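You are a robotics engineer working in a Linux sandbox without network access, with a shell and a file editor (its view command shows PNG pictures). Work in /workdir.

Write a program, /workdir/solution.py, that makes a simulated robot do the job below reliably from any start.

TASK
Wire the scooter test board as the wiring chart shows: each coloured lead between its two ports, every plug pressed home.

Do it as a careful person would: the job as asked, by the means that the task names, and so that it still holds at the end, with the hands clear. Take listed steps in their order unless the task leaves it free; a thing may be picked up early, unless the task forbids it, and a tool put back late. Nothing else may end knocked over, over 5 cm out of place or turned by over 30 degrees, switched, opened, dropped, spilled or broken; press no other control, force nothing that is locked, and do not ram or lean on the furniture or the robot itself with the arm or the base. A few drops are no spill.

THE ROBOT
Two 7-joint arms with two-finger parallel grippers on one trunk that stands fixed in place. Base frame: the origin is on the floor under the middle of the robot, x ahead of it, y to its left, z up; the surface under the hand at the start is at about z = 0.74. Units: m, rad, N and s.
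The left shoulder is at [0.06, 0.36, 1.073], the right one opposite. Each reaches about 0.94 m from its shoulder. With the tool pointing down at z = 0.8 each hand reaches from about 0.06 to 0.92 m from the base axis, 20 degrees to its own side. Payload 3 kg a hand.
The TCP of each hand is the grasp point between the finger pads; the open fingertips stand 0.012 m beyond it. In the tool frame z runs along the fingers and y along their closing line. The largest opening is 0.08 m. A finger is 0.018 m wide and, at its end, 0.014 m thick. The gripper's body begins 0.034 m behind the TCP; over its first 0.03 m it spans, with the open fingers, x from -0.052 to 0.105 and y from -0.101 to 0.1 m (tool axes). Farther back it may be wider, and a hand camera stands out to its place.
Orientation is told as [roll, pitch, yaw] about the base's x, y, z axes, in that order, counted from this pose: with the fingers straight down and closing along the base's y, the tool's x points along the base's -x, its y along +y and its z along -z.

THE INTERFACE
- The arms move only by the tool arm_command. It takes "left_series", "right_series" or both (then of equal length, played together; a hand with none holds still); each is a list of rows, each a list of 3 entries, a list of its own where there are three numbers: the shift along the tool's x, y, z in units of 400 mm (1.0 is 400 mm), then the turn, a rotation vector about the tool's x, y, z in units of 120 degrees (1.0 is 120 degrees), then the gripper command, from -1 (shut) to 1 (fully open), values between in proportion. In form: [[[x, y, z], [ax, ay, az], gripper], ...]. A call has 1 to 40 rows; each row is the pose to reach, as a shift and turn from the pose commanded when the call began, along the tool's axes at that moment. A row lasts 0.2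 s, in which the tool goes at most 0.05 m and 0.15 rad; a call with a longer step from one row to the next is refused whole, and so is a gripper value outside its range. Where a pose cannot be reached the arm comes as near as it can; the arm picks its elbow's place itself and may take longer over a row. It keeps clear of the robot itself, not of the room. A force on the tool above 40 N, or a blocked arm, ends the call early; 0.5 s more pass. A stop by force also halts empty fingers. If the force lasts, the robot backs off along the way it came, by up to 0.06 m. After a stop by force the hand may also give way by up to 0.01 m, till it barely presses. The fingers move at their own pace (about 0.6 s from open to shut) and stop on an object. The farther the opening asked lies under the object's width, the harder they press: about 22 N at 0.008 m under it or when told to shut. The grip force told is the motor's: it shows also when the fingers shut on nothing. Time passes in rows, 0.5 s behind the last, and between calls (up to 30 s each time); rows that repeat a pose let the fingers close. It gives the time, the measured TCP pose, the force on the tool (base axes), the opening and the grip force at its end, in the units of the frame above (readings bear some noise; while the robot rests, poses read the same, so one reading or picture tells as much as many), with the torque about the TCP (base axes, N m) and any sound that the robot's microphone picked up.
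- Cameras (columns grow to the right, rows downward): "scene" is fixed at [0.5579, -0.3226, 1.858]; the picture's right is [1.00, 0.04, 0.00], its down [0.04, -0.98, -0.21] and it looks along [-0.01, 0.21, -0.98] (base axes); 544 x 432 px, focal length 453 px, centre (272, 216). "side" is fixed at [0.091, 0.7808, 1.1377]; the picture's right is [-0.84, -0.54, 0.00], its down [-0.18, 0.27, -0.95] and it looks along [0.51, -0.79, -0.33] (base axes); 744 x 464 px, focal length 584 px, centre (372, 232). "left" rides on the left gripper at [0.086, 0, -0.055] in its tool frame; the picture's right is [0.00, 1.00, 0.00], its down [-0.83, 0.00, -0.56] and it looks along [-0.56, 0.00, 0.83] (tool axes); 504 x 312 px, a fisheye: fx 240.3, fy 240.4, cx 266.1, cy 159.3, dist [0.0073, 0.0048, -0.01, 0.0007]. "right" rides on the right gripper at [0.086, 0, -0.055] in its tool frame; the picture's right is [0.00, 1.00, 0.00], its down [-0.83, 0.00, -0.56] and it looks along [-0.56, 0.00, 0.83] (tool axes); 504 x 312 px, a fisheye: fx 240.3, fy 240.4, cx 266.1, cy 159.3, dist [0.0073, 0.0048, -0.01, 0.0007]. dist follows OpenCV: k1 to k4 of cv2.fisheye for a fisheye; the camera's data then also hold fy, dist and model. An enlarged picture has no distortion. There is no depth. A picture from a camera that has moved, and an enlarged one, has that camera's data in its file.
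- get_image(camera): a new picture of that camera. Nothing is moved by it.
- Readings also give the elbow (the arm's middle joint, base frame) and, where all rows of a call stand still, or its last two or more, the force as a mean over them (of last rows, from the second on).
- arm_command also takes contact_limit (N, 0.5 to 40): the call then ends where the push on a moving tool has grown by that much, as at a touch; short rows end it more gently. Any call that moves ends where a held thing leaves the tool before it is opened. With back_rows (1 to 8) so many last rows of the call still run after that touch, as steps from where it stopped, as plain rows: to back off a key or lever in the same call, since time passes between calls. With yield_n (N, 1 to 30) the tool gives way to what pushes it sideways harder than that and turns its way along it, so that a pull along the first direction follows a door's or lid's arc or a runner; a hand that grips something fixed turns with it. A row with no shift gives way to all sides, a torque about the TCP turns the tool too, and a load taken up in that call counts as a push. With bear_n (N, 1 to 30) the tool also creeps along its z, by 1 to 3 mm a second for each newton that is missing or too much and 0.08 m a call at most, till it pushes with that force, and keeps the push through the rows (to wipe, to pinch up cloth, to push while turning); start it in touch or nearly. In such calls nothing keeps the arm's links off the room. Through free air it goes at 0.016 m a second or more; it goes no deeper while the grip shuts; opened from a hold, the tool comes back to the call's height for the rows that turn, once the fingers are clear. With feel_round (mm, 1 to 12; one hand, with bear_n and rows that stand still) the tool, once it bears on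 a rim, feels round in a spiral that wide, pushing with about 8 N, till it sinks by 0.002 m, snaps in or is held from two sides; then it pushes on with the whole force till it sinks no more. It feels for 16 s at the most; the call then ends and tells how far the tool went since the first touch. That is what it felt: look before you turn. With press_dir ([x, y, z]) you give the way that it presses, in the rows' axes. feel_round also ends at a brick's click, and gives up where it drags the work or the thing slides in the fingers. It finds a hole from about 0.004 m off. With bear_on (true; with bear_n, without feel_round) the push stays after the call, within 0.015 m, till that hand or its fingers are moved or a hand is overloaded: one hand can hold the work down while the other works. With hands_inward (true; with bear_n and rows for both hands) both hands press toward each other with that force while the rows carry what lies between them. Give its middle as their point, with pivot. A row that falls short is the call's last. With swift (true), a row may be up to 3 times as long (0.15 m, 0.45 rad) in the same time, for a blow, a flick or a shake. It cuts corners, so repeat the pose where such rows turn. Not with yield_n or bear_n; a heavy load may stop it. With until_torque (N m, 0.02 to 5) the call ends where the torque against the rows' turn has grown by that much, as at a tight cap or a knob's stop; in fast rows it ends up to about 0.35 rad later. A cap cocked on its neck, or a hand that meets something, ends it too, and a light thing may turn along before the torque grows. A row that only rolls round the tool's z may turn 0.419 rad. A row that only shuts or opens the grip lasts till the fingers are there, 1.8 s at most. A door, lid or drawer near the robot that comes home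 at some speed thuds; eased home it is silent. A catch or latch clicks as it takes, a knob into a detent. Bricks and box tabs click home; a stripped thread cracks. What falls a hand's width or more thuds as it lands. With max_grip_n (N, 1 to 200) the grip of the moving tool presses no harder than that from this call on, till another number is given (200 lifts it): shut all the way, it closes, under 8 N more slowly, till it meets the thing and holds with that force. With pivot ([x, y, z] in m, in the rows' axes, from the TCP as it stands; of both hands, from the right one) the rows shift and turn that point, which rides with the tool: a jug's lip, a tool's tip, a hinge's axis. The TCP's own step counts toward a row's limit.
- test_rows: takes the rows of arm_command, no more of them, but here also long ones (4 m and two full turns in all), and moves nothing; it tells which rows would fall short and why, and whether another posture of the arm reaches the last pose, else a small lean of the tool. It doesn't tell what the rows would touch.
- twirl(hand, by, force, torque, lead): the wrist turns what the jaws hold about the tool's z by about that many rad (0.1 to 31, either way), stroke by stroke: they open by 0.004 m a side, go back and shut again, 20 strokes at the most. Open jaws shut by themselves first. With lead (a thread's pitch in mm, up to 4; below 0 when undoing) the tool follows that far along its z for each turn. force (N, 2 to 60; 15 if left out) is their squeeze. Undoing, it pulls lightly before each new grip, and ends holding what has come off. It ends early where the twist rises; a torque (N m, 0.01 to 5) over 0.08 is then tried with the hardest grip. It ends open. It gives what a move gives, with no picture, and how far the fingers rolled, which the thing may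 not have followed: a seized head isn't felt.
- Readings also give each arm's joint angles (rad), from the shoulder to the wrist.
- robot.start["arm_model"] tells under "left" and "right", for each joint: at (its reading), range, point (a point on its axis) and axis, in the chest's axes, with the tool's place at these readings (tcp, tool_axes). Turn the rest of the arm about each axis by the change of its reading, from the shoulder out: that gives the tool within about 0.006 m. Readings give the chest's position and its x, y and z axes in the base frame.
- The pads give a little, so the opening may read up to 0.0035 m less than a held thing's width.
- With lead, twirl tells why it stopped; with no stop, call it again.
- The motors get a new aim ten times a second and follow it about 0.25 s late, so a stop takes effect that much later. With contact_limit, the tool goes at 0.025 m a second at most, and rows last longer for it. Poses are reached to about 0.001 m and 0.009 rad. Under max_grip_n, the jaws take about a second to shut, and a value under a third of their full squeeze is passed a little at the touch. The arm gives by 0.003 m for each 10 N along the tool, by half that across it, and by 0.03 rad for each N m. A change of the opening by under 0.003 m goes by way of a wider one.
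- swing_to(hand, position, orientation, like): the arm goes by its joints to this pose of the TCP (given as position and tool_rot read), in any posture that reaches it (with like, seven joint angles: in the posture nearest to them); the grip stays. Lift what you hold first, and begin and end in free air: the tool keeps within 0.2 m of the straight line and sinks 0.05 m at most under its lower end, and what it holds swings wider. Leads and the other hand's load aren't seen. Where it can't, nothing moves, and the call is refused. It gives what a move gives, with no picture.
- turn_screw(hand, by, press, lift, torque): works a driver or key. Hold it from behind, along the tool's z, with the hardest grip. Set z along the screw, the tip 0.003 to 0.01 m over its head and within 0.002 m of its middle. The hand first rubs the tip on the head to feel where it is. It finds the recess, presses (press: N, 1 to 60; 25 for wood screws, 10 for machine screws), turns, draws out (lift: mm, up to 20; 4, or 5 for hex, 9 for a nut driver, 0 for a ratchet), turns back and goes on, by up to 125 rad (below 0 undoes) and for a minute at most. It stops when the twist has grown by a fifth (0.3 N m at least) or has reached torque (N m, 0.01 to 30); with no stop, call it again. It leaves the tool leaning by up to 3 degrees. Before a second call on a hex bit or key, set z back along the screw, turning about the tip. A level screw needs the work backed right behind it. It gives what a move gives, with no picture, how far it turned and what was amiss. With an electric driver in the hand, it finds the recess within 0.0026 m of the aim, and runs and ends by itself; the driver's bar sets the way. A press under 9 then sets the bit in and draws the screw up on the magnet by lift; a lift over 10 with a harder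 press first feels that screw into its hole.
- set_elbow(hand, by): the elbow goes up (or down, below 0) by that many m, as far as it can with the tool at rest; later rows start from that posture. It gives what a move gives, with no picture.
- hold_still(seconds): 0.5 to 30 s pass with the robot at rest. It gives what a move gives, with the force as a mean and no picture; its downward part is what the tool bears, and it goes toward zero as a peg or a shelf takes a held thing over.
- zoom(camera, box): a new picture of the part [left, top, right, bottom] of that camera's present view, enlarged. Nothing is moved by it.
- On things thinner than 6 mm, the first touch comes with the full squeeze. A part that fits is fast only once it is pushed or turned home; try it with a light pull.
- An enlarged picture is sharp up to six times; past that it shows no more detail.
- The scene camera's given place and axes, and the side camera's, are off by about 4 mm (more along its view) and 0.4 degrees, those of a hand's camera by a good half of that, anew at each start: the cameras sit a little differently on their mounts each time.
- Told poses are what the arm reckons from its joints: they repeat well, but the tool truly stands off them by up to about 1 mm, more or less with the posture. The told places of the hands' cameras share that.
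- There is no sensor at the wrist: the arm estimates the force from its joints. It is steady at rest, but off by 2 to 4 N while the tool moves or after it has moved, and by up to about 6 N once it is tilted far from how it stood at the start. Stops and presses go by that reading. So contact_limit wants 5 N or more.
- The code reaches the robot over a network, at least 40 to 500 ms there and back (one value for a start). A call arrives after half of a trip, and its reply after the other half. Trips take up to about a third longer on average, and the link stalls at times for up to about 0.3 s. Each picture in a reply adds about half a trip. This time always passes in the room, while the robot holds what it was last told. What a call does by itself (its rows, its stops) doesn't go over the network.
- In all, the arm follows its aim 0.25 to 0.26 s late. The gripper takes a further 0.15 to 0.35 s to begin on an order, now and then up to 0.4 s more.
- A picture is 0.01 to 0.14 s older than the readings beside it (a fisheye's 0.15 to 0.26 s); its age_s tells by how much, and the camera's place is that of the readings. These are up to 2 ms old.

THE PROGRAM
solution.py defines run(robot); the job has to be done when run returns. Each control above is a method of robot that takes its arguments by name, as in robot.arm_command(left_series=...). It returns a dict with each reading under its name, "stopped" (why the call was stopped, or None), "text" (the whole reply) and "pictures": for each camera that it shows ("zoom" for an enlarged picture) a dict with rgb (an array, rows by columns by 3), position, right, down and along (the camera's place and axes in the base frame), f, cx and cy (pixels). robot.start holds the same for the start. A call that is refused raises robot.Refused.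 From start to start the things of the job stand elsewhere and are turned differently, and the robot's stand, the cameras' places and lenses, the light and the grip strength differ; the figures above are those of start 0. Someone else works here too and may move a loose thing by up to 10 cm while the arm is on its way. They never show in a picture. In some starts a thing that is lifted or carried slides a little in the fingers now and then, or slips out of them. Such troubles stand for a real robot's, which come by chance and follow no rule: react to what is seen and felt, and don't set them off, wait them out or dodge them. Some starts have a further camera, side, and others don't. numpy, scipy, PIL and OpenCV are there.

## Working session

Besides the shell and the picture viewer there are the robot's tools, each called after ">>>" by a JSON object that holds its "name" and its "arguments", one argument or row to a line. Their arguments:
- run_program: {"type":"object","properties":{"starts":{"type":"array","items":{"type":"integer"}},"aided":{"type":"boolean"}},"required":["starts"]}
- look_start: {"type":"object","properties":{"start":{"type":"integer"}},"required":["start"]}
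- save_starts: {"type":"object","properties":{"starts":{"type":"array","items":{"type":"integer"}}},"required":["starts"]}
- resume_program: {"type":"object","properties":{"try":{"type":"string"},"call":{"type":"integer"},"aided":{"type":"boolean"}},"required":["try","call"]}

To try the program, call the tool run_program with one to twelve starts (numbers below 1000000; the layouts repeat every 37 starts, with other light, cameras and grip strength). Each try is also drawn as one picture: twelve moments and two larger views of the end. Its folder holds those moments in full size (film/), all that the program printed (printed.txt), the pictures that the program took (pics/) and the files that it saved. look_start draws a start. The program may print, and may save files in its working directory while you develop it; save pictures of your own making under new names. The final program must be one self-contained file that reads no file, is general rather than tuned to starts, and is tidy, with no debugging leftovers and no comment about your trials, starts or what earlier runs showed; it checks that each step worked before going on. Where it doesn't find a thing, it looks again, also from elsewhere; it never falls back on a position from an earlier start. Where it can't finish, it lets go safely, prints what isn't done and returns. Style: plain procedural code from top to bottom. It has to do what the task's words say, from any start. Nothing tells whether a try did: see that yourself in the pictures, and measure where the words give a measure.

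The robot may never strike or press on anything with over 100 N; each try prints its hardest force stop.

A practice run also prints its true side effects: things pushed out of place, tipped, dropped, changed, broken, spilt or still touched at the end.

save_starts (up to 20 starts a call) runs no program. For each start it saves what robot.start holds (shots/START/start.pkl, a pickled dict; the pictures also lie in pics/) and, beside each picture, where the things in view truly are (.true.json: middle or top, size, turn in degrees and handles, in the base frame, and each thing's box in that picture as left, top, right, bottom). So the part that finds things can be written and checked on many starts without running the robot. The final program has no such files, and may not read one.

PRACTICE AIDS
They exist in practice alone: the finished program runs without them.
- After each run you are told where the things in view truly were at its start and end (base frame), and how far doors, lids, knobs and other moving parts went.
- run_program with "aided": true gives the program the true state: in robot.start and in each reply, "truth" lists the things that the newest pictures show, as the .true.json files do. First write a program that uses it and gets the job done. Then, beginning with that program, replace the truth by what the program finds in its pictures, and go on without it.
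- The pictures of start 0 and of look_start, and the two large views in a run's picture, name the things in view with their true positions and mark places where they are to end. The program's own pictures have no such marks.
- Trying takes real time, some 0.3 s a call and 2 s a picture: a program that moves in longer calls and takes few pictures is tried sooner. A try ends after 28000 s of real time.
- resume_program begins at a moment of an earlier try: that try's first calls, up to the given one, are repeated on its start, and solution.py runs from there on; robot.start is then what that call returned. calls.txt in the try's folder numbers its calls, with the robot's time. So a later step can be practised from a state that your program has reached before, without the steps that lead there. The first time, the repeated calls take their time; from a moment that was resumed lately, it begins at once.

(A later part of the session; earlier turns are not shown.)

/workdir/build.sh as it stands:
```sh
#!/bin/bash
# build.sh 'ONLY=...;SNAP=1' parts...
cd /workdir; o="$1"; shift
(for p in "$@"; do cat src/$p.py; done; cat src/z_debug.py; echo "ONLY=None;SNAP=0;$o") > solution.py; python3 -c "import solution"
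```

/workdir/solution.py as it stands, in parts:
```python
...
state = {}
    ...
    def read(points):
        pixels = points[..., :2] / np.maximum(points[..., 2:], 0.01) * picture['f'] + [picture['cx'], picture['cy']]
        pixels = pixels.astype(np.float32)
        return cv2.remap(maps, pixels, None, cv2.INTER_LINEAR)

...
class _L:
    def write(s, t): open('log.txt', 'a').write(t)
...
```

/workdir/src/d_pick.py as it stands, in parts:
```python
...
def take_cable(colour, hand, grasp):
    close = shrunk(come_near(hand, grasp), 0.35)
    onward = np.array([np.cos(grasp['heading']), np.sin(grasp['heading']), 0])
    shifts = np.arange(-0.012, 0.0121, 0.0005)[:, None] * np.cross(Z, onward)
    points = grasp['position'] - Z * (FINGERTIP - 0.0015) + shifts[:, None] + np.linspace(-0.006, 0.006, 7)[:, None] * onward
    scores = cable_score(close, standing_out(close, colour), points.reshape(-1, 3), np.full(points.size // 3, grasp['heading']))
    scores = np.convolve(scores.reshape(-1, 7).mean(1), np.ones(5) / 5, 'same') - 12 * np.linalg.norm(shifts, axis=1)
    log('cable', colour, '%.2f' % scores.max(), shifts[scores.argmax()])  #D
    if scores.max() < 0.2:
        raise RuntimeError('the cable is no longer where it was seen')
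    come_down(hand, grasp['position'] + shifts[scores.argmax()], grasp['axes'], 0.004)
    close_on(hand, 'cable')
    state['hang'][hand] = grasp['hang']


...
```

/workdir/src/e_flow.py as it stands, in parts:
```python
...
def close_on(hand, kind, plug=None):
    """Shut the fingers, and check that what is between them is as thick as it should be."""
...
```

```bash
cd /workdir; cat src/e_flow.py; cat src/z_debug.py
```

```text
# ---------------------------------------------------------------- passing plugs from hand to hand

def held_plug(hand, at=None):
    """Where the plug in this hand is, by its last measured place in the fingers."""
    position, axes = at or pose(hand)
    shoulder, direction = state['in_hand'][hand]
    return position + axes @ shoulder, axes @ direction


def note_plug(hand, plug):
    position, axes = pose(hand)
    state['in_hand'][hand] = ((plug[0] - position) @ axes * [1, 0, 1], unit(plug[1] @ axes * [1, 0, 1]))
    log('in hand', hand, state['in_hand'][hand][0][::2] * 1000, '%.1f deg' % np.degrees(np.arctan2(*state['in_hand'][hand][1][::2])), width(hand))  #D


def close_on(hand, kind, plug=None):
    """Shut the fingers, and check that what is between them is as thick as it should be."""
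    for _ in range(2):
        set_fingers(hand, 0)
        if not state['reply']['stopped']:
            break
    low, high = HOLD_WIDTHS[kind]
    if not low < width(hand) < high:
        raise RuntimeError(f'the {hand} hand closed to {width(hand):.4f} m, which is not a {kind} hold')
    state['hold'][hand] = kind
    state['hang'][hand] = (0.25 if kind == 'along' else 0.305, 90)
    if plug:
        note_plug(hand, plug)


def let_go(hand, opening):
    state['hold'][hand] = None
    set_fingers(hand, opening)


def draw_back(hand, distance):
    position, axes = pose(hand)
    go(hand, position - axes[:, 2] * distance)


def give_up_grip(hand, reason):
    """From now on this hand only holds the lead up; its plug has to be taken anew."""
    state['hold'][hand] = 'cable'
    raise RuntimeError(reason)


def work_spot(y, height):
    return np.array([np.clip(state['board'][0] - 0.03, 0.51, 0.6), state['board'][1] / 2 + y, state['board'][2] + height])


def present_pose(hand, point):
    return point, tool(hand, 48, -90)


def along_grasp(giver, plug, back):
    """The pose that has a presented plug along the fingers, with the TCP that far behind its shoulder."""
    shoulder, direction = plug
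    return shoulder - direction * back, frame(direction, -pose(giver)[1][:, 2])


def hand_over(colour, giver, place):
    """The other hand takes the giver's plug from behind, along its fingers."""
    taker = OTHER[giver]
    state['opening'][taker] = 0.04
    shoulder, direction = held_plug(giver, present_pose(giver, place))
    middle = shoulder - direction * 0.012
    move({giver: [present_pose(giver, place)], taker: [viewpoint(taker, middle, tool(taker, 55, 0), 0.22)]})
    pictures = [look_at(taker, middle, 0.08)]
    position, axes = along_grasp(giver, held_plug(giver), 0.07)
    move({taker: [(position + axes @ [0.025, 0, -0.04], axes), (position, axes)]})
    pictures += [look_at(hand, middle, 0.07) for hand in (taker, giver)]
    state['fit'] = 'cross'  #D
    for wide in (1, 3):
        plug, score = fit_plug(colour, pictures, held_plug(giver), pose(giver)[1][:, 1], (0.003 * wide, 0.001, 0.003 * wide), (1, 8 * wide))
        if score > HELD_SCORE:
            break
    note_plug(giver, plug)
    shoulder, direction = state['in_hand'][giver]
    back = max(0.023, (shoulder[0] + 0.009) / direction[0] + 0.016)
    if score < HELD_SCORE - 0.15 or back > 0.032 or not -0.7 < direction[2] < 0.1:
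        give_up_grip(giver, 'the plug does not sit well across the fingers')
    plug = plug[0], held_plug(giver)[1]
    go_exactly(taker, *along_grasp(giver, plug, back), 0.5)
    close_on(taker, 'along', plug)
    let_go(giver, 0.03)
    draw_back(giver, 0.09)


def still_picture(hand, point, size):
    """A picture of the place, once nothing swings in it any more."""
    picture = look_at(hand, point, size)
    for wait in (0.5, 1.8, 2.3, 2.8, 3.3, 3.8, 4.3):
        state['robot'].hold_still(seconds=wait)
        log_call({}, state['reply'])  #D
        earlier, picture = picture, look_at(hand, point, size)
        change = cv2.GaussianBlur(picture['rgb'].astype(np.float32) - earlier['rgb'], (0, 0), 2)
        moved = np.mean(np.abs(change - np.median(change, (0, 1))).max(2) > 14)
        log('moved', '%.4f' % moved)  #D
        if moved < 0.001:
            break
    return picture


def find_hanging(colour, views, middle):
    """The plug that hangs about the middle in two pictures, each given with the way that it looks."""
    spots = []
    for picture, way in views:
        coloured = likeness(cv2.blur(picture['rgb'], (3, 3)), colour) * 0.6
        found = spot_plugs(picture, colour, coloured, middle, frame(way, -Z), 0.24, range(-50, 51, 10))
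        spots += [(rank - value, point, axis, picture, way) for rank, (value, point, axis) in enumerate(found[:5])]
    best = (None, 0)
    for _, point, axis, picture, way in sorted(spots, key=lambda spot: spot[0]):
        pictures = [picture] + [other for other, _ in views if other is not picture]
        state['fit'] = 'hang'  #D
        fit = fit_plug(colour, pictures, (point + axis * BODY / 2, axis), np.cross(way, axis), (0.003, 0.0015, 0.0002), (5, 18), 0.035)
        best = max(best, fit, key=lambda fit: fit[1])
        if best[1] > HANGING_SCORE + 0.35:
            break
    if best[1] < HANGING_SCORE:
        raise RuntimeError('no plug is seen hanging')
    return best[0]


def catch(colour, holder):
    """Let the lead hang from one hand, and take the hanging plug across the fingers of the other."""
    catcher, side = OTHER[holder], SIDE[holder]
    length, twist = state['hang'][holder]
    middle = work_spot(side * 0.06, 0.3)
    twist *= (1, 1, 0.5, 0.75)[state['mishaps'] % 4]
    ahead = -side * (0.05 if state['hold'][holder] == 'along' else 0)
    aslant = turn(Z, -side * 35)
    state['opening'][catcher] = 0.05
    move({holder: [(middle + [0, ahead, length], tool(holder, 55, twist))],
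          catcher: [viewpoint(catcher, middle, aslant @ tool(catcher, 50, -90), 0.26)]}, 0.7)
    state['tag'] = 'hang'  #D
    views = [(still_picture(catcher, middle, 0.24), aslant @ Y * side)]
    go(catcher, *viewpoint(catcher, middle, tool(catcher, 50, -90), 0.25))
    state['tag'] = 'hang'  #D
    views.append((look_at(catcher, middle, 0.24), Y * side))
    plug = find_hanging(colour, views, middle)
    closer = look_at(catcher, plug[0] - plug[1] * BODY / 2, 0.08)
    state['fit'] = 'hang2'  #D
    plug, score = fit_plug(colour, [views[0][0], closer], plug, X, (0.002, 0.002, 0.004), (4, 8))
    log('hanging', plug[0] - middle, plug[1])  #D
    grasps = [cross_grasp(plug, turn(Z, -side * azimuth) @ Y * side, 0.004, angle) for azimuth, angle in ((0, 14), (20, 9), (40, 4))]
    position, axes = min(grasps, key=lambda grasp: max(grasp[1][2, 2], 0.5))
    if score < HANGING_SCORE or plug[1][2] > -0.5 or position[2] - 0.28 * axes[2, 2] < state['board'][2] + 0.09:
        raise RuntimeError('the plug does not hang so that it can be taken')
    go(catcher, position - axes[:, 2] * 0.07, axes)
    go_exactly(catcher, position, axes, 0.6)
    close_on(catcher, 'cross', plug)
    if state['hold'][holder] == 'cross':
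        state['hold'][holder] = 'cable'


def set_free(hand):
    """Let go of the lead, which hangs from the other hand or stands in its port."""
    keeper = OTHER[hand]
    if state['hold'][keeper] and not any(c == state['colour'] for c in state['seated'].values()):
        middle = work_spot(0, 0.38)
        move({keeper: [(middle, tool(keeper, 60, -90 if state['hold'][keeper] == 'cross' else 90))],
              hand: [(middle + [0, SIDE[hand] * 0.16, 0.04], pose(hand)[1])]}, 0.7)
    let_go(hand, 0.05)
    draw_back(hand, 0.06)


# ---------------------------------------------------------------- plugging in

def insert(colour, hand, port):
    """Press the plug that is held along the fingers home in the port."""
    helper, side = OTHER[hand], SIDE[hand]
    socket = on_board(PORTS[port])
    above = (socket + Z * 0.1, TOOL_DOWN)
    aside = present_pose(helper, socket + [0, -side * 0.16, 0.145])
    if pose(hand)[0][2] < socket[2] + 0.12:
        move({hand: [above], helper: [aside]}, 0.6)
    elif state['hold'][helper]:
        middle = (pose(helper)[0] + aside[0]) / 2 + Z * 0.02
        move({hand: [(middle + [0, side * 0.15, 0.12], tool(hand, 25, 40)), above],
              helper: [(middle, tool(helper, 65, -90)), aside]}, 0.8)
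    else:
        move({hand: [(pose(hand)[0] + Z * 0.01, pose(hand)[1]), above], helper: [(aside[0] + Z * 0.04, aside[1]), aside]}, 0.8)
    guess = held_plug(hand)
    own, other = (look_at(h, guess[0] - guess[1] * 0.008, 0.07) for h in (hand, helper))
    other = without_fingers(other, hand)
    state['fit'] = 'along'  #D
    for wide in (1, 3):
        plug, score = fit_plug(colour, [own, dict(other, weight=2 * other['weight'])], guess, Y,
                               (0.003 * wide, 0.0007, 0.002 * wide), (1, 5 * wide))
        if score > HELD_SCORE:
            break
    note_plug(hand, plug)
    shoulder, direction = state['in_hand'][hand]
    lean = np.degrees(np.arcsin(direction[0]))
    if abs(lean) > 16 or shoulder[2] < FINGERTIP + 0.003 or state['misses'] >= 3:
        state['misses'] = 0
        give_up_grip(hand, 'the plug does not sit well along the fingers')
    axes = TOOL_DOWN @ turn(Y, np.clip(lean, -3, 3) - lean)
    state['tag'] = 'socket'  #D
    picture = look_at(hand, socket, 0.07)
    pixel = find_sockets(picture).get(port)
    log('socket', port, None if pixel is None else (on_level(picture, pixel, socket[2]) - socket)[:2] * 1000)  #D
    if pixel is not None:
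        socket = socket + np.clip(on_level(picture, pixel, socket[2]) - socket, -0.002, 0.002) / 2
    home = socket - axes @ shoulder
    if state['misses']:
        start = home + turn(Z, 180 * state['misses']) @ X * 0.014 + Z * (PIN + 0.002)
        move({hand: [(start + Z * 0.03, axes), (start, axes)]}, 0.3)
    go_exactly(hand, home + Z * (PIN + (0.002 if state['misses'] else 0.006)), axes, 0.5)
    reply = push(hand, home - Z * 0.009, 25, 0.015)
    log('insert', port, (pose(hand)[0] - home) * 1000, reply[hand + '_force'], reply.get('heard'))  #D
    if 'snap' not in str(reply.get('heard')):
        state['misses'] += 1
        go(hand, home + Z * 0.03, axes, 0.4)
        raise RuntimeError('the plug did not snap home')
    state['misses'] = 0
    state['seated'][port] = colour
    let_go(hand, 0.022)
    move({hand: [(home + Z * 0.05, axes), (home + [-0.01, side * 0.05, 0.15], TOOL_DOWN)]})


def grip_standing(port):
    """Take the plug that stands in a port along the fingers of the nearer hand."""
    hand, socket = min(HANDS, key=lambda hand: reach_to(hand, [port])), on_board(PORTS[port])
    state['opening'][hand] = 0.021
    move({hand: [(socket + Z * 0.22, TOOL_DOWN)], OTHER[hand]: [rest_pose(OTHER[hand])]})
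    go(hand, socket + Z * 0.065, TOOL_DOWN, 0.6)
    if push(hand, socket + Z * 0.025, 10, 0.02)['stopped']:
        raise RuntimeError('the fingers met something on the way down')
    del state['seated'][port]
    close_on(hand, 'along', (socket, -Z))
    return hand


def unplug(port):
    log('unplug', port)  #D
    hand = grip_standing(port)
    go(hand, on_board(PORTS[port]) + Z * 0.05, TOOL_DOWN, 0.2)
    go(hand, on_board(PORTS[port]) + Z * 0.3, TOOL_DOWN, 0.5)


def press_again(port):
    log('press again', port)  #D
    colour = state['seated'][port]
    hand = grip_standing(port)
    push(hand, on_board(PORTS[port]) + Z * 0.012, 22, 0.015)
    state['seated'][port] = colour
    let_go(hand, 0.022)
    go(hand, on_board(PORTS[port]) + Z * 0.2, TOOL_DOWN, 0.7)


# ---------------------------------------------------------------- the job

def attempt(step, *arguments):
    """Carry out a step; None if it went wrong."""
    try:
        return step(*arguments) is not False
    except (RuntimeError, state['robot'].Refused) as error:
        print(f'{step.__name__}: {error}')
        log('MISHAP', state.get('colour'), error)  #D
        snapshot()  #D
        return None


def back_off(hand):
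    """Draw an empty hand back from whatever it is at, to where it has room."""
    set_fingers(hand, max(width(hand), 0.02))
    position, axes = pose(hand)
    go(hand, position - axes[:, 2] * [1, 1, axes[2, 2] < 0] * 0.08, axes, 0.7)
    x, y, z = from_board(pose(hand)[0])
    if z < 0.2 and not state['hold'][OTHER[hand]]:
        go(hand, on_board([min(x, 0.08), np.clip(y, -0.35, 0.4), 0.2]), pace=0.7)


def regroup():
    """After a mishap: note what the hands still hold, and draw the empty ones back."""
    for hand in HANDS:
        if state['hold'][hand] and width(hand) < HOLD_WIDTHS[state['hold'][hand]][0]:
            state['hold'][hand] = 'cable' if width(hand) > HOLD_WIDTHS['cable'][0] else None
    for hand in HANDS:
        if not state['hold'][hand]:
            attempt(back_off, hand)


def reach_to(hand, ports):
    """How far out the hand has to go for these ports; the other one needs room beside it."""
    if hand == 'left' and PORTS[ports, 1].min() < -0.03:
        return np.inf
    return np.linalg.norm((on_board(PORTS[ports]) - SHOULDER[hand])[:, :2], axis=1).max()


def holding(kind):
    return next((hand for hand in HANDS if state['hold'][hand] == kind), None)


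def next_step(colour, ports, may_wait):
    """Take the lead one step further, from whatever the hands now hold."""
    along, cross, cable = holding('along'), holding('cross'), holding('cable')
    free = [port for port in ports if port not in state['seated']]
    log('step', colour, dict(state['hold']), free)  #D
    if cable and (state['hold'][OTHER[cable]] or len(free) == 1):
        return set_free(cable)
    if along and (cross or len(free) == 1):
        return insert(colour, along, max(free, key=lambda port: PORTS[port, 1] * SIDE[along]))
    if along or cable:
        return catch(colour, along or cable)
    if cross and len(free) == 1:
        return hand_over(colour, cross, pose(cross)[0])
    if cross and reach_to(OTHER[cross], ports) <= max(0.76, reach_to(cross, ports)):
        return hand_over(colour, cross, work_spot(0, 0.38))
    if cross:
        return catch(colour, cross)
    if len(free) == 1:
        return unplug(next(port for port in ports if port not in free))
    return pick_up(colour, may_wait)


def put_aside(ports):
    """Leave a lead that would not go in on the table, where it is in nobody's way."""
    seated = [port for port in ports if port in state['seated']]
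    holders = [hand for hand in HANDS if state['hold'][hand]]
    if holders and (seated or len(holders) == 2):
        set_free(holders[-1])
    if seated:
        unplug(seated[0])
    for hand in HANDS:
        if state['hold'][hand]:
            lay_down(hand)


def clear_hands():
    for hand in HANDS:
        if state['hold'][hand]:
            let_go(hand, 0.04)
    low = [hand for hand in HANDS if pose(hand)[0][2] < state['board'][2] + 0.25]
    if low:
        move({hand: [(pose(hand)[0] + Z * 0.08, pose(hand)[1])] for hand in low})
    rest(*HANDS)


def wire(colour, ports, may_wait):
    """Wire one lead: True when it is in, False if it had better wait, None if it went wrong."""
    state.update(colour=colour, misses=0, drags=0, mishaps=0)
    outcome = True
    while any(port not in state['seated'] for port in ports) and outcome is not False:
        outcome = attempt(next_step, colour, ports, may_wait)
        if outcome is None:
            state['mishaps'] += 1
            regroup()
            if state['mishaps'] == 5:
                attempt(put_aside, ports)
                break
    attempt(clear_hands)
    return outcome


def wire_all(wiring):
    """Wire the leads that are not in yet: back row first, since each loop lies over the ports behind it."""
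    def span(colour):
        return PORTS[wiring[colour], 1].min() - 0.005, PORTS[wiring[colour], 1].max() + 0.005

    pending = sorted((c for c in wiring if any(port not in state['seated'] for port in wiring[c])),
                     key=lambda c: (-PORTS[wiring[c], 0].sum(), np.ptp(span(c))))
    pending = [c for c in pending if not ONLY or c in ONLY]  #D
    failures, waiting = [], set()
    while pending:
        ready = [c for i, c in enumerate(pending) if not any(span(c)[0] < span(b)[1] and span(b)[0] < span(c)[1] for b in pending[:i])]
        fresh = [c for c in ready if c not in waiting]
        colour = (fresh or ready)[0]
        outcome = wire(colour, wiring[colour], bool(fresh))
        snapshot()  #D
        waiting = set() if outcome else waiting | {colour}
        if outcome is None:
            failures.append(colour)
        if outcome or failures.count(colour) == 2:
            pending.remove(colour)


def doubtful_ports():
    """Look at the plugs from the front; the ports whose plug is not seen standing fully home."""
    doubtful = []
    for hand in HANDS:
        pictures, aim = [], on_board([0, SIDE[hand] * 0.1, 0.01])
        state['opening'][hand] = 0.08
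        for twist, pitch in ((0, -12), (-40, -5)):
            go(hand, *viewpoint(hand, aim, tool(hand, 0, twist) @ turn(Y, pitch), 0.33))
            state['tag'] = 'inspect'  #D
            pictures.append(look_at(hand, aim, 0.24))
        rest(hand)
        for port, colour in state['seated'].items():
            if PORTS[port, 1] * SIDE[hand] > 0:
                socket = on_board(PORTS[port])
                state['fit'] = 'seated'  #D
                (shoulder, _), score = fit_plug(colour, pictures, (socket, -Z), X, (0.004, 0.0005, 0.0005), (1, 1))
                if score < SEATED_SCORE or shoulder[2] > socket[2] + 0.0035:
                    doubtful.append(port)
    return doubtful


def check_plugs():
    """Feel each plug that looks wrong: it is pressed again, or else known to be out."""
    for port in doubtful_ports():
        if attempt(press_again, port) is None:
            regroup()
        attempt(clear_hands)


def prepare():
    find_board()
    calibrate()
    state['wiring'] = read_chart()
    for area in AREAS[:2]:
        survey(area)


def run(robot):
    start = robot.start
    state.update(robot=robot, reply=start, seated={}, in_hand={}, hang={}, lens={}, surveys={}, tried=[],
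                 hold={h: None for h in HANDS}, opening={h: 0.08 for h in HANDS},
                 mount={h: np.zeros(7) for h in HANDS}, balance={h: np.ones(3) for h in HANDS})
    for hand in HANDS:
        lens = remount(start['pictures'][hand], np.zeros(7))
        state['lens'][hand] = dict(lens, axes=pose(hand)[1].T @ lens['axes'])
    if not (attempt(prepare) or attempt(prepare)):
        print('Not done: no lead is wired.')
        return
    for _ in range(2):
        wire_all(state['wiring'])
        attempt(check_plugs)
        missing = [colour for colour, ports in state['wiring'].items() if any(port not in state['seated'] for port in ports)]
        missing = [c for c in missing if not ONLY or c in ONLY]  #D
        if not missing:
            break
    attempt(clear_hands)
    print('Not done: these leads are not wired: ' + ', '.join(missing) if missing else 'All leads are wired.')


import pickle, time
np.set_printoptions(precision=4, suppress=True, linewidth=220)
DATA = dict(pics=[], fits=[], calls=[])
T0 = time.time()
class _L:
    def write(s, t): open('log.txt', 'a').write(t)
    def flush(s): pass
LOG = _L()
def log(*a):
    print('[%d %.0fs %.0fr]' % (len(DATA['calls']) + len(DATA['pics']) + state.get('snaps', 0), state['reply']['time'], time.time() - T0), *a, file=LOG, flush=True)
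def log_call(arguments, r):
    DATA['calls'].append({k: v for k, v in r.items() if k not in ('pictures', 'arm_model', 'truth')})
    extra = [l for l in r['text'].split('\n') if l.strip() and not l.startswith(('left_', 'right_', 'time', 'chest', 'truth', 'left joints', 'right joints', 'stopped', 'heard: snap')) and 'stops so far' not in l]
    if extra or r['stopped']:
        log('   ', str(r['stopped'])[:110], [e[:300] for e in extra], *[(h, r[h + '_position'], r[h + '_force'], r[h + '_width'], r[h + '_joint angles']) for h in HANDS if h + '_series' in arguments])
def log_picture(p, r):
    p['truth'] = r.get('truth', []); p['index'] = len(DATA['pics'])
    DATA['pics'].append(dict({k: v for k, v in p.items() if k != 'rgb'}, jpg=cv2.imencode('.jpg', p['rgb'], [1, 97, cv2.IMWRITE_JPEG_SAMPLING_FACTOR, cv2.IMWRITE_JPEG_SAMPLING_FACTOR_444])[1], tag=state.pop('tag', None),
                             poses={h: pose(h) for h in HANDS}, widths={h: width(h) for h in HANDS}, time=state['reply']['time'], seated=dict(state['seated'])))
def snapshot():
    if SNAP:
        state['snaps'] = state.get('snaps', 0) + 1
        state['robot'].get_image(camera='side' if 'side' in state['robot'].start['pictures'] else 'scene')
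def save_data():
    DATA['state'] = {k: v for k, v in state.items() if k not in ('robot', 'reply')}
    pickle.dump(DATA, open('data.pkl', 'wb'))
    log('real time', time.time() - T0)
def log_fit(colour, pictures, guess, spread, plug, score, maps):
    tag = state.get('fit')
    if 'index' not in pictures[0] or 'nolog' in state: return
    each = [float(match(p, m, plug[0][None], plug[1][None])[0]) for p, m in zip(pictures, maps)]
    middle = plug[0] - plug[1] * 0.013
    true = [np.array(t['centre']) for p in pictures[-1:] for t in p['truth'] if t['name'] == colour + ' plug']
    true = min(true, key=lambda c: np.linalg.norm(c - middle)) if true else None
    DATA['fits'].append(dict(tag=tag, colour=colour, pics=[p['index'] for p in pictures], weights=[None if 'weight' not in p else cv2.resize(np.float32(p['weight']), (126, 126)).astype(np.float16) for p in pictures], guess=guess, spread=spread, plug=plug, score=score, each=each, true=true))
    log('fit', tag, colour, '%.2f' % score, np.round(each, 2), 'moved', np.round((plug[0] - guess[0]) * 1000, 1), '%.0f deg' % np.degrees(np.arccos(min(1, plug[1] @ guess[1]))), '' if true is None else 'err %.1f' % (1000 * np.linalg.norm(middle - true)))
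_run = run
def run(robot):
    try:
        _run(robot)
    finally:
        snapshot(); state['surveys'] = 0; save_data()
_attempt = attempt
def attempt(step, *a):
    if time.time() - T0 > CAP: raise TimeoutError('debug cap')
    return _attempt(step, *a)
CAP = 6500
```

```bash
cd /workdir; python3 - <<'E'
import re
p='src/d_pick.py'; s=open(p).read()
s=s.replace("grasp['axes'], 0.004)\n    close_on(hand, 'cable')","grasp['axes'], 0.0005 * (1 + state['mishaps']))\n    close_on(hand, 'cable')")
open(p,'w').write(s)
p='src/e_flow.py'; s=open(p).read()
s=s.replace("not -0.7 < direction[2] < 0.1","not -0.8 < direction[2] < 0.1")
open(p,'w').write(s)
E
grep -n "0.0005 \* (1" src/d_pick.py; grep -n "0.8 < direction" src/e_flow.py; ./build.sh "ONLY=None;SNAP=1;CAP=9000" a_base b_board c_plug d_pick e_flow; tail -2 solution.py
```

```text
201:    come_down(hand, grasp['position'] + shifts[scores.argmax()], grasp['axes'], 0.0005 * (1 + state['mishaps']))
82:    if score < HELD_SCORE - 0.15 or back > 0.032 or not -0.8 < direction[2] < 0.1:
CAP = 6500
ONLY=None;SNAP=0;ONLY=None;SNAP=1;CAP=9000
```

>>> {"name": "run_program", "arguments": {
  "starts": [44,46,48,50,51,52,54,60,61,64,74,93],
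  "aided": true
}}

```text
start 44: the program ran to its end; ended at 1167 s after 746 calls; force stops 0; side effects: none; picture: runs/015_start44/film.png
truly, at the start (base frame, m): orange patch lead middle [0.608, 0.224, 0.743]; orange plug middle [0.461, 0.217, 0.746], turned -87.0 degrees; orange plug middle [0.755, 0.231, 0.746], turned -87.0 degrees; yellow patch lead middle [0.576, 0.266, 0.743]; yellow plug middle [0.429, 0.262, 0.746], turned -88.0 degrees; yellow plug middle [0.723, 0.27, 0.746], turned -88.0 degrees; purple patch lead middle [0.552, 0.319, 0.743]; purple plug middle [0.405, 0.322, 0.746], turned -91.0 degrees; purple plug middle [0.699, 0.315, 0.746], turned -91.0 degrees; brown patch lead middle [0.606, 0.372, 0.743]; brown plug middle [0.459, 0.369, 0.746], turned -89.0 degrees; brown plug middle [0.753, 0.375, 0.746], turned -89.0 degrees; black patch lead middle [0.59, 0.445, 0.743]; black plug middle [0.445, 0.473, 0.746], turned -101.0 degrees; black plug middle [0.734, 0.418, 0.746], turned -101.0 degrees; green patch lead middle [0.602, -0.258, 0.743]
truly, at the end (base frame, m): orange patch lead middle [0.596, -0.137, 0.813]; orange plug middle [0.553, -0.163, 0.777], turned -86.0 degrees; orange plug middle [0.552, -0.113, 0.777], turned -97.0 degrees; yellow patch lead middle [0.56, 0.138, 0.818]; yellow plug middle [0.498, 0.152, 0.777], turned -87.0 degrees; yellow plug middle [0.552, 0.16, 0.777], turned -102.0 degrees; purple patch lead middle [0.537, -0.082, 0.826]; purple plug middle [0.498, -0.121, 0.777], turned -87.0 degrees; purple plug middle [0.498, -0.032, 0.777], turned -100.0 degrees; brown patch lead middle [0.593, 0.038, 0.814]; brown plug middle [0.552, -0.002, 0.777], turned -87.0 degrees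; brown plug middle [0.552, 0.086, 0.777], turned -101.0 degrees; black patch lead middle [0.559, -0.137, 0.819]; black plug middle [0.498, -0.157, 0.778], turned -85.0 degrees; black plug middle [0.552, -0.076, 0.777], turned -100.0 degrees; green patch lead middle [0.558, -0.129, 0.824]
next_step: the fingers met something on the way down
next_step: the fingers met something on the way down
All leads are wired.

start 46: the program ran to its end; ended at 1318 s after 717 calls; force stops 0; side effects: none; picture: runs/015_start46/film.png
truly, at the start (base frame, m): orange patch lead middle [0.742, 0.127, 0.743]; orange plug middle [0.594, 0.122, 0.746], turned -88.0 degrees; orange plug middle [0.889, 0.132, 0.746], turned -88.0 degrees; yellow patch lead middle [0.737, 0.176, 0.743]; yellow plug middle [0.59, 0.178, 0.746], turned -91.0 degrees; yellow plug middle [0.884, 0.174, 0.746], turned -91.0 degrees; purple patch lead middle [0.699, 0.207, 0.743]; purple plug middle [0.551, 0.209, 0.746], turned -91.0 degrees; purple plug middle [0.846, 0.205, 0.746], turned -91.0 degrees; brown patch lead middle [0.717, 0.242, 0.743]; brown plug middle [0.57, 0.247, 0.746], turned -92.0 degrees; brown plug middle [0.865, 0.238, 0.746], turned -92.0 degrees; black patch lead middle [0.687, 0.285, 0.743]; black plug middle [0.539, 0.286, 0.746], turned -90.0 degrees; black plug middle [0.834, 0.284, 0.746], turned -90.0 degrees; green patch lead middle [0.722, -0.359, 0.743]
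truly, at the end (base frame, m): orange patch lead middle [0.741, -0.244, 0.801]; orange plug middle [0.702, -0.264, 0.777], turned -86.0 degrees; orange plug middle [0.702, -0.213, 0.777], turned -101.0 degrees; yellow patch lead middle [0.715, 0.05, 0.805]; yellow plug middle [0.648, 0.052, 0.778], turned -79.0 degrees; yellow plug middle [0.703, 0.061, 0.777], turned -101.0 degrees; purple patch lead middle [0.689, -0.182, 0.821]; purple plug middle [0.648, -0.221, 0.777], turned -85.0 degrees; purple plug middle [0.648, -0.132, 0.777], turned -100.0 degrees; brown patch lead middle [0.744, -0.065, 0.808]; brown plug middle [0.702, -0.102, 0.777], turned -86.0 degrees; brown plug middle [0.702, -0.014, 0.777], turned -103.0 degrees; black patch lead middle [0.712, -0.226, 0.808]; black plug middle [0.647, -0.258, 0.777], turned -86.0 degrees; black plug middle [0.702, -0.176, 0.777], turned -101.0 degrees; green patch lead middle [0.71, -0.233, 0.816]
next_step: the plug did not snap home
next_step: the plug did not snap home
next_step: the plug did not snap home
All leads are wired.

start 48: the program ran to its end; ended at 1478 s after 952 calls; force stops 0; side effects: none; picture: runs/015_start48/film.png
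truly, at the start (base frame, m): orange patch lead middle [0.543, 0.234, 0.743]; orange plug middle [0.396, 0.228, 0.746], turned -88.0 degrees; orange plug middle [0.69, 0.241, 0.746], turned -88.0 degrees; yellow patch lead middle [0.546, 0.284, 0.743]; yellow plug middle [0.398, 0.282, 0.746], turned -89.0 degrees; yellow plug middle [0.693, 0.286, 0.746], turned -89.0 degrees; purple patch lead middle [0.567, 0.318, 0.743]; purple plug middle [0.42, 0.316, 0.746], turned -89.0 degrees; purple plug middle [0.714, 0.321, 0.746], turned -89.0 degrees; brown patch lead middle [0.563, 0.412, 0.744]; brown plug middle [0.429, 0.473, 0.746], turned -116.0 degrees; brown plug middle [0.7, 0.357, 0.746], turned -109.0 degrees; black patch lead middle [0.586, 0.432, 0.743]; black plug middle [0.447, 0.383, 0.746], turned -68.0 degrees; black plug middle [0.729, 0.466, 0.746], turned -80.0 degrees; green patch lead middle [0.611, -0.249, 0.744]
truly, at the end (base frame, m): orange patch lead middle [0.594, -0.146, 0.81]; orange plug middle [0.552, -0.164, 0.777], turned -95.0 degrees; orange plug middle [0.552, -0.113, 0.777], turned -95.0 degrees; yellow patch lead middle [0.558, 0.138, 0.82]; yellow plug middle [0.498, 0.152, 0.777], turned -89.0 degrees; yellow plug middle [0.552, 0.161, 0.777], turned -97.0 degrees; purple patch lead middle [0.539, -0.082, 0.822]; purple plug middle [0.498, -0.121, 0.777], turned -96.0 degrees; purple plug middle [0.498, -0.032, 0.777], turned -90.0 degrees; brown patch lead middle [0.593, 0.038, 0.813]; brown plug middle [0.552, -0.001, 0.777], turned 80.0 degrees; brown plug middle [0.553, 0.085, 0.777], turned 115.0 degrees; black patch lead middle [0.564, -0.126, 0.81]; black plug middle [0.498, -0.159, 0.777], turned -92.0 degrees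; black plug middle [0.552, -0.076, 0.777], turned -95.0 degrees; green patch lead middle [0.56, -0.13, 0.817]
next_step: the cable is no longer where it was seen
next_step: the cable is no longer where it was seen
next_step: the cable is no longer where it was seen
next_step: the cable is no longer where it was seen
next_step: the cable is no longer where it was seen
next_step: the cable is no longer where it was seen
next_step: the cable is no longer where it was seen
next_step: the cable is no longer where it was seen
next_step: the cable is no longer where it was seen
next_step: the cable is no longer where it was seen
next_step: the cable is no longer where it was seen
next_step: the cable is no longer where it was seen
next_step: the cable is no longer where it was seen
next_step: the cable is no longer where it was seen
next_step: the cable is no longer where it was seen
next_step: the cable is no longer where it was seen
next_step: the cable is no longer where it was seen
next_step: the cable is no longer where it was seen
next_step: the cable is no longer where it was seen
next_step: the cable is no longer where it was seen
Not done: these leads are not wired: red

start 50: the program ran to its end; ended at 1179 s after 671 calls; force stops 0; side effects: none; picture: runs/015_start50/film.png
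truly, at the start (base frame, m): orange patch lead middle [0.682, 0.136, 0.744]; orange plug middle [0.535, 0.155, 0.746], turned -99.0 degrees; orange plug middle [0.83, 0.136, 0.746], turned -84.0 degrees; yellow patch lead middle [0.667, 0.145, 0.743]; yellow plug middle [0.525, 0.109, 0.746], turned -78.0 degrees; yellow plug middle [0.808, 0.181, 0.746], turned -77.0 degrees; purple patch lead middle [0.673, 0.217, 0.743]; purple plug middle [0.525, 0.215, 0.746], turned -89.0 degrees; purple plug middle [0.82, 0.22, 0.746], turned -89.0 degrees; brown patch lead middle [0.657, 0.253, 0.743]; brown plug middle [0.51, 0.25, 0.746], turned -89.0 degrees; brown plug middle [0.804, 0.255, 0.746], turned -89.0 degrees; black patch lead middle [0.699, 0.335, 0.743]; black plug middle [0.555, 0.306, 0.746], turned -78.0 degrees; black plug middle [0.843, 0.365, 0.746], turned -78.0 degrees; green patch lead middle [0.675, -0.371, 0.743]
truly, at the end (base frame, m): orange patch lead middle [0.696, -0.246, 0.814]; orange plug middle [0.653, -0.264, 0.778], turned -99.0 degrees; orange plug middle [0.653, -0.213, 0.777], turned -85.0 degrees; yellow patch lead middle [0.658, 0.037, 0.819]; yellow plug middle [0.598, 0.052, 0.777], turned -96.0 degrees; yellow plug middle [0.652, 0.061, 0.777], turned -92.0 degrees; purple patch lead middle [0.64, -0.179, 0.823]; purple plug middle [0.599, -0.221, 0.777], turned -101.0 degrees; purple plug middle [0.598, -0.132, 0.777], turned -87.0 degrees; brown patch lead middle [0.693, -0.065, 0.807]; brown plug middle [0.652, -0.101, 0.777], turned -94.0 degrees; brown plug middle [0.652, -0.014, 0.777], turned -97.0 degrees; black patch lead middle [0.664, -0.229, 0.825]; black plug middle [0.598, -0.259, 0.777], turned -95.0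 degrees; black plug middle [0.653, -0.176, 0.777], turned -96.0 degrees; green patch lead middle [0.661, -0.232, 0.823]
All leads are wired.

start 51: the program ran to its end; ended at 1037 s after 677 calls; force stops 0; side effects: none; picture: runs/015_start51/film.png
truly, at the start (base frame, m): orange patch lead middle [0.706, 0.225, 0.743]; orange plug middle [0.56, 0.213, 0.746], turned -85.0 degrees; orange plug middle [0.853, 0.237, 0.746], turned -85.0 degrees; yellow patch lead middle [0.686, 0.265, 0.743]; yellow plug middle [0.539, 0.256, 0.746], turned -86.0 degrees; yellow plug middle [0.833, 0.276, 0.746], turned -84.0 degrees; purple patch lead middle [0.754, 0.292, 0.743]; purple plug middle [0.607, 0.304, 0.746], turned -94.0 degrees; purple plug middle [0.901, 0.279, 0.746], turned -95.0 degrees; brown patch lead middle [0.739, 0.416, 0.743]; brown plug middle [0.598, 0.377, 0.746], turned -78.0 degrees; brown plug middle [0.879, 0.463, 0.746], turned -72.0 degrees; black patch lead middle [0.737, 0.428, 0.744]; black plug middle [0.591, 0.447, 0.746], turned -97.0 degrees; black plug middle [0.881, 0.402, 0.746], turned -103.0 degrees; green patch lead middle [0.734, -0.279, 0.743]
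truly, at the end (base frame, m): orange patch lead middle [0.745, -0.144, 0.815]; orange plug middle [0.702, -0.164, 0.777], turned -85.0 degrees; orange plug middle [0.703, -0.113, 0.777], turned -99.0 degrees; yellow patch lead middle [0.713, 0.152, 0.806]; yellow plug middle [0.648, 0.152, 0.777], turned -74.0 degrees; yellow plug middle [0.702, 0.161, 0.777], turned -97.0 degrees; purple patch lead middle [0.689, -0.08, 0.822]; purple plug middle [0.648, -0.121, 0.777], turned -91.0 degrees; purple plug middle [0.648, -0.032, 0.777], turned -99.0 degrees; brown patch lead middle [0.74, 0.052, 0.812]; brown plug middle [0.701, -0.002, 0.777], turned -77.0 degrees; brown plug middle [0.702, 0.086, 0.777], turned -97.0 degrees; black patch lead middle [0.712, -0.128, 0.825]; black plug middle [0.648, -0.158, 0.777], turned 60.0 degrees; black plug middle [0.702, -0.076, 0.777], turned 138.0 degrees; green patch lead middle [0.71, -0.132, 0.823]
All leads are wired.

start 52: the program ran to its end; ended at 1072 s after 661 calls; force stops 1, the hardest at 40 N; side effects: none; picture: runs/015_start52/film.png
truly, at the start (base frame, m): orange patch lead middle [0.592, 0.241, 0.743]; orange plug middle [0.445, 0.24, 0.746], turned -90.0 degrees; orange plug middle [0.739, 0.241, 0.746], turned -90.0 degrees; yellow patch lead middle [0.565, 0.276, 0.743]; yellow plug middle [0.418, 0.276, 0.746], turned -90.0 degrees; yellow plug middle [0.712, 0.276, 0.746], turned -90.0 degrees; purple patch lead middle [0.552, 0.323, 0.743]; purple plug middle [0.405, 0.313, 0.746], turned -86.0 degrees; purple plug middle [0.699, 0.332, 0.746], turned -86.0 degrees; brown patch lead middle [0.537, 0.413, 0.743]; brown plug middle [0.395, 0.453, 0.746], turned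 -105.0 degrees; brown plug middle [0.678, 0.373, 0.746], turned -106.0 degrees; black patch lead middle [0.612, 0.435, 0.744]; black plug middle [0.469, 0.397, 0.747], turned -70.0 degrees; black plug middle [0.757, 0.456, 0.746], turned -83.0 degrees; green patch lead middle [0.581, -0.267, 0.743]
truly, at the end (base frame, m): orange patch lead middle [0.594, -0.145, 0.809]; orange plug middle [0.553, -0.163, 0.777], turned -93.0 degrees; orange plug middle [0.552, -0.113, 0.777], turned -97.0 degrees; yellow patch lead middle [0.557, 0.137, 0.819]; yellow plug middle [0.498, 0.152, 0.777], turned -90.0 degrees; yellow plug middle [0.552, 0.161, 0.777], turned -97.0 degrees; purple patch lead middle [0.539, -0.081, 0.822]; purple plug middle [0.498, -0.121, 0.777], turned -94.0 degrees; purple plug middle [0.499, -0.032, 0.777], turned -94.0 degrees; brown patch lead middle [0.594, 0.036, 0.814]; brown plug middle [0.552, -0.002, 0.777], turned -95.0 degrees; brown plug middle [0.552, 0.086, 0.777], turned -93.0 degrees; black patch lead middle [0.563, -0.131, 0.825]; black plug middle [0.498, -0.159, 0.777], turned -90.0 degrees; black plug middle [0.552, -0.076, 0.777], turned -100.0 degrees; green patch lead middle [0.561, -0.13, 0.819]
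All leads are wired.

start 54: the program ran to its end; ended at 1265 s after 720 calls; force stops 0; side effects: none; picture: runs/015_start54/film.png
truly, at the start (base frame, m): orange patch lead middle [0.727, 0.231, 0.743]; orange plug middle [0.58, 0.23, 0.746], turned -90.0 degrees; orange plug middle [0.874, 0.231, 0.746], turned -90.0 degrees; yellow patch lead middle [0.736, 0.275, 0.743]; yellow plug middle [0.588, 0.272, 0.746], turned -89.0 degrees; yellow plug middle [0.883, 0.277, 0.746], turned -89.0 degrees; purple patch lead middle [0.743, 0.324, 0.743]; purple plug middle [0.596, 0.313, 0.746], turned -86.0 degrees; purple plug middle [0.889, 0.336, 0.746], turned -86.0 degrees; brown patch lead middle [0.689, 0.367, 0.743]; brown plug middle [0.542, 0.362, 0.746], turned -88.0 degrees; brown plug middle [0.837, 0.372, 0.746], turned -88.0 degrees; black patch lead middle [0.689, 0.421, 0.743]; black plug middle [0.543, 0.408, 0.746], turned -85.0 degrees; black plug middle [0.836, 0.435, 0.746], turned -85.0 degrees; green patch lead middle [0.733, -0.28, 0.743]
truly, at the end (base frame, m): orange patch lead middle [0.743, -0.144, 0.81]; orange plug middle [0.702, -0.164, 0.777], turned -85.0 degrees; orange plug middle [0.702, -0.113, 0.777], turned -101.0 degrees; yellow patch lead middle [0.691, 0.159, 0.796]; yellow plug middle [0.703, 0.161, 0.778], turned -81.0 degrees; yellow plug middle [0.648, 0.153, 0.777], turned -40.0 degrees; purple patch lead middle [0.689, -0.081, 0.823]; purple plug middle [0.648, -0.121, 0.777], turned -88.0 degrees; purple plug middle [0.649, -0.032, 0.777], turned -101.0 degrees; brown patch lead middle [0.743, 0.052, 0.814]; brown plug middle [0.702, -0.002, 0.777], turned -76.0 degrees; brown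 plug middle [0.702, 0.086, 0.778], turned -97.0 degrees; black patch lead middle [0.713, -0.13, 0.825]; black plug middle [0.648, -0.158, 0.777], turned -86.0 degrees; black plug middle [0.702, -0.076, 0.777], turned -100.0 degrees; green patch lead middle [0.71, -0.131, 0.822]
next_step: the plug did not snap home
next_step: the plug did not snap home
next_step: the plug did not snap home
next_step: the plug does not sit well along the fingers
All leads are wired.

start 60: the program ran to its end; ended at 1099 s after 719 calls; force stops 1, the hardest at 40 N; side effects: none; picture: runs/015_start60/film.png
truly, at the start (base frame, m): orange patch lead middle [0.573, 0.332, 0.743]; orange plug middle [0.426, 0.322, 0.746], turned -86.0 degrees; orange plug middle [0.72, 0.343, 0.746], turned -86.0 degrees; yellow patch lead middle [0.558, 0.39, 0.743]; yellow plug middle [0.41, 0.394, 0.746], turned -92.0 degrees; yellow plug middle [0.705, 0.386, 0.746], turned -92.0 degrees; purple patch lead middle [0.608, 0.437, 0.743]; purple plug middle [0.461, 0.439, 0.746], turned -91.0 degrees; purple plug middle [0.755, 0.434, 0.746], turned -91.0 degrees; brown patch lead middle [0.564, 0.478, 0.743]; brown plug middle [0.417, 0.479, 0.746], turned -90.0 degrees; brown plug middle [0.712, 0.478, 0.746], turned -90.0 degrees; black patch lead middle [0.548, 0.517, 0.743]; black plug middle [0.401, 0.51, 0.746], turned -87.0 degrees; black plug middle [0.695, 0.524, 0.746], turned -87.0 degrees; green patch lead middle [0.584, -0.17, 0.743]
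truly, at the end (base frame, m): orange patch lead middle [0.594, -0.045, 0.815]; orange plug middle [0.552, -0.064, 0.777], turned -93.0 degrees; orange plug middle [0.553, -0.013, 0.777], turned -97.0 degrees; yellow patch lead middle [0.56, 0.244, 0.806]; yellow plug middle [0.498, 0.252, 0.777], turned -70.0 degrees; yellow plug middle [0.552, 0.261, 0.777], turned -113.0 degrees; purple patch lead middle [0.538, 0.02, 0.823]; purple plug middle [0.498, -0.021, 0.777], turned -85.0 degrees; purple plug middle [0.498, 0.068, 0.777], turned -101.0 degrees; brown patch lead middle [0.593, 0.135, 0.813]; brown plug middle [0.552, 0.098, 0.777], turned -94.0 degrees; brown plug middle [0.552, 0.186, 0.777], turned -97.0 degrees; black patch lead middle [0.563, -0.03, 0.826]; black plug middle [0.498, -0.059, 0.777], turned -84.0 degrees; black plug middle [0.552, 0.024, 0.777], turned -98.0 degrees; green patch lead middle [0.559, -0.032, 0.824]
next_step: a move was stopped: stopped in row 6 (right hand): the force on the tool passed its limit at 40 N (the readings are from after the stop); the commanded pose is now the measured one
next_step: a move was stopped: stopped in row 7 (right hand): the arm was blocked (forearm on something outside); the commanded pose is now the measured one
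next_step: a move was stopped: stopped in row 10 (right hand): the arm was blocked (forearm on something outside); the commanded pose is now the measured one
All leads are wired.

start 61: the program ran to its end; ended at 1349 s after 701 calls; force stops 0; side effects: none; picture: runs/015_start61/film.png
truly, at the start (base frame, m): orange patch lead middle [0.634, 0.212, 0.743]; orange plug middle [0.487, 0.21, 0.746], turned -90.0 degrees; orange plug middle [0.781, 0.213, 0.746], turned -90.0 degrees; yellow patch lead middle [0.616, 0.29, 0.743]; yellow plug middle [0.469, 0.292, 0.746], turned -91.0 degrees; yellow plug middle [0.763, 0.288, 0.746], turned -91.0 degrees; purple patch lead middle [0.594, 0.334, 0.743]; purple plug middle [0.447, 0.335, 0.746], turned -90.0 degrees; purple plug middle [0.741, 0.334, 0.746], turned -90.0 degrees; brown patch lead middle [0.606, 0.424, 0.743]; brown plug middle [0.468, 0.375, 0.746], turned -72.0 degrees; brown plug middle [0.746, 0.462, 0.746], turned -82.0 degrees; black patch lead middle [0.575, 0.415, 0.748]; black plug middle [0.434, 0.461, 0.746], turned 68.0 degrees; black plug middle [0.719, 0.381, 0.746], turned 82.0 degrees; green patch lead middle [0.619, -0.261, 0.743]
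truly, at the end (base frame, m): orange patch lead middle [0.644, -0.143, 0.814]; orange plug middle [0.602, -0.163, 0.777], turned -88.0 degrees; orange plug middle [0.602, -0.113, 0.777], turned -99.0 degrees; yellow patch lead middle [0.608, 0.137, 0.817]; yellow plug middle [0.548, 0.152, 0.777], turned -92.0 degrees; yellow plug middle [0.602, 0.161, 0.777], turned -97.0 degrees; purple patch lead middle [0.59, -0.081, 0.821]; purple plug middle [0.548, -0.121, 0.777], turned -94.0 degrees; purple plug middle [0.548, -0.032, 0.777], turned -95.0 degrees; brown patch lead middle [0.643, 0.036, 0.804]; brown plug middle [0.602, -0.001, 0.777], turned -96.0 degrees; brown plug middle [0.603, 0.087, 0.777], turned -87.0 degrees; black patch lead middle [0.61, -0.129, 0.826]; black plug middle [0.547, -0.158, 0.778], turned 54.0 degrees; black plug middle [0.602, -0.076, 0.777], turned 136.0 degrees; green patch lead middle [0.611, -0.132, 0.822]
next_step: the plug did not snap home
next_step: the fingers met something on the way down
press_again: the fingers met something on the way down
All leads are wired.

start 64: the program ran to its end; ended at 974 s after 632 calls; force stops 0; side effects: none; picture: runs/015_start64/film.png
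truly, at the start (base frame, m): orange patch lead middle [0.576, 0.13, 0.743]; orange plug middle [0.429, 0.132, 0.746], turned -91.0 degrees; orange plug middle [0.723, 0.127, 0.746], turned -91.0 degrees; yellow patch lead middle [0.6, 0.178, 0.743]; yellow plug middle [0.453, 0.178, 0.746], turned -90.0 degrees; yellow plug middle [0.747, 0.179, 0.746], turned -89.0 degrees; purple patch lead middle [0.581, 0.23, 0.743]; purple plug middle [0.433, 0.231, 0.746], turned -90.0 degrees; purple plug middle [0.728, 0.23, 0.746], turned -90.0 degrees; brown patch lead middle [0.537, 0.197, 0.743]; brown plug middle [0.39, 0.197, 0.746], turned -91.0 degrees; brown plug middle [0.684, 0.196, 0.746], turned -93.0 degrees; black patch lead middle [0.536, 0.338, 0.743]; black plug middle [0.389, 0.34, 0.746], turned -91.0 degrees; black plug middle [0.683, 0.336, 0.746], turned -91.0 degrees; green patch lead middle [0.613, -0.38, 0.743]
truly, at the end (base frame, m): orange patch lead middle [0.594, -0.246, 0.813]; orange plug middle [0.552, -0.264, 0.777], turned -94.0 degrees; orange plug middle [0.552, -0.213, 0.777], turned -95.0 degrees; yellow patch lead middle [0.557, 0.038, 0.82]; yellow plug middle [0.498, 0.052, 0.777], turned -87.0 degrees; yellow plug middle [0.552, 0.06, 0.777], turned -101.0 degrees; purple patch lead middle [0.539, -0.182, 0.823]; purple plug middle [0.498, -0.221, 0.777], turned -93.0 degrees; purple plug middle [0.498, -0.132, 0.777], turned -99.0 degrees; brown patch lead middle [0.593, -0.062, 0.814]; brown plug middle [0.552, -0.102, 0.777], turned -87.0 degrees; brown plug middle [0.552, -0.014, 0.777], turned -102.0 degrees; black patch lead middle [0.562, -0.23, 0.826]; black plug middle [0.498, -0.259, 0.777], turned -84.0 degrees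; black plug middle [0.552, -0.176, 0.777], turned -103.0 degrees; green patch lead middle [0.56, -0.23, 0.82]
All leads are wired.

start 74: the program ran to its end; ended at 1011 s after 663 calls; force stops 0; side effects: none; picture: runs/015_start74/film.png
truly, at the start (base frame, m): orange patch lead middle [0.646, 0.169, 0.743]; orange plug middle [0.499, 0.165, 0.746], turned -88.0 degrees; orange plug middle [0.793, 0.173, 0.746], turned -88.0 degrees; yellow patch lead middle [0.618, 0.204, 0.743]; yellow plug middle [0.471, 0.198, 0.746], turned -88.0 degrees; yellow plug middle [0.765, 0.21, 0.746], turned -88.0 degrees; purple patch lead middle [0.637, 0.26, 0.743]; purple plug middle [0.49, 0.262, 0.746], turned -91.0 degrees; purple plug middle [0.784, 0.257, 0.746], turned -91.0 degrees; brown patch lead middle [0.628, 0.314, 0.743]; brown plug middle [0.481, 0.32, 0.746], turned -92.0 degrees; brown plug middle [0.776, 0.309, 0.746], turned -92.0 degrees; black patch lead middle [0.625, 0.378, 0.743]; black plug middle [0.479, 0.389, 0.746], turned -94.0 degrees; black plug middle [0.772, 0.368, 0.746], turned -94.0 degrees; green patch lead middle [0.638, -0.321, 0.743]
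truly, at the end (base frame, m): orange patch lead middle [0.644, -0.193, 0.813]; orange plug middle [0.603, -0.213, 0.777], turned -78.0 degrees; orange plug middle [0.602, -0.163, 0.777], turned -111.0 degrees; yellow patch lead middle [0.608, 0.088, 0.82]; yellow plug middle [0.548, 0.102, 0.777], turned -87.0 degrees; yellow plug middle [0.602, 0.111, 0.777], turned -99.0 degrees; purple patch lead middle [0.591, -0.131, 0.823]; purple plug middle [0.549, -0.171, 0.777], turned -91.0 degrees; purple plug middle [0.549, -0.082, 0.777], turned -99.0 degrees; brown patch lead middle [0.643, -0.014, 0.816]; brown plug middle [0.602, -0.052, 0.777], turned -87.0 degrees; brown plug middle [0.602, 0.036, 0.777], turned -101.0 degrees; black patch lead middle [0.613, -0.179, 0.825]; black plug middle [0.548, -0.209, 0.777], turned -89.0 degrees; black plug middle [0.602, -0.126, 0.777], turned -104.0 degrees; green patch lead middle [0.611, -0.184, 0.824]
All leads are wired.

start 93: the program ran to its end; ended at 1145 s after 726 calls; force stops 0; side effects: none; picture: runs/015_start93/film.png
truly, at the start (base frame, m): orange patch lead middle [0.692, 0.237, 0.743]; orange plug middle [0.545, 0.238, 0.746], turned -90.0 degrees; orange plug middle [0.839, 0.236, 0.746], turned -91.0 degrees; yellow patch lead middle [0.762, 0.259, 0.743]; yellow plug middle [0.615, 0.276, 0.746], turned -98.0 degrees; yellow plug middle [0.908, 0.243, 0.746], turned -97.0 degrees; purple patch lead middle [0.697, 0.306, 0.744]; purple plug middle [0.552, 0.29, 0.746], turned -90.0 degrees; purple plug middle [0.836, 0.352, 0.747], turned -64.0 degrees; brown patch lead middle [0.761, 0.323, 0.744]; brown plug middle [0.617, 0.345, 0.746], turned -101.0 degrees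; brown plug middle [0.908, 0.31, 0.746], turned -96.0 degrees; black patch lead middle [0.725, 0.461, 0.743]; black plug middle [0.579, 0.479, 0.746], turned -97.0 degrees; black plug middle [0.871, 0.442, 0.746], turned -97.0 degrees; green patch lead middle [0.707, -0.262, 0.743]
truly, at the end (base frame, m): orange patch lead middle [0.745, -0.143, 0.815]; orange plug middle [0.702, -0.164, 0.777], turned -87.0 degrees; orange plug middle [0.703, -0.113, 0.777], turned -99.0 degrees; yellow patch lead middle [0.71, 0.15, 0.798]; yellow plug middle [0.648, 0.152, 0.777], turned 50.0 degrees; yellow plug middle [0.702, 0.16, 0.777], turned 136.0 degrees; purple patch lead middle [0.689, -0.081, 0.823]; purple plug middle [0.648, -0.121, 0.777], turned -90.0 degrees; purple plug middle [0.648, -0.032, 0.777], turned -100.0 degrees; brown patch lead middle [0.74, 0.061, 0.807]; brown plug middle [0.702, -0.001, 0.777], turned -158.0 degrees; brown plug middle [0.702, 0.086, 0.777], turned -13.0 degrees; black patch lead middle [0.712, -0.13, 0.826]; black plug middle [0.648, -0.158, 0.777], turned -91.0 degrees; black plug middle [0.702, -0.076, 0.777], turned -102.0 degrees; green patch lead middle [0.71, -0.132, 0.824]
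All leads are wired.
```

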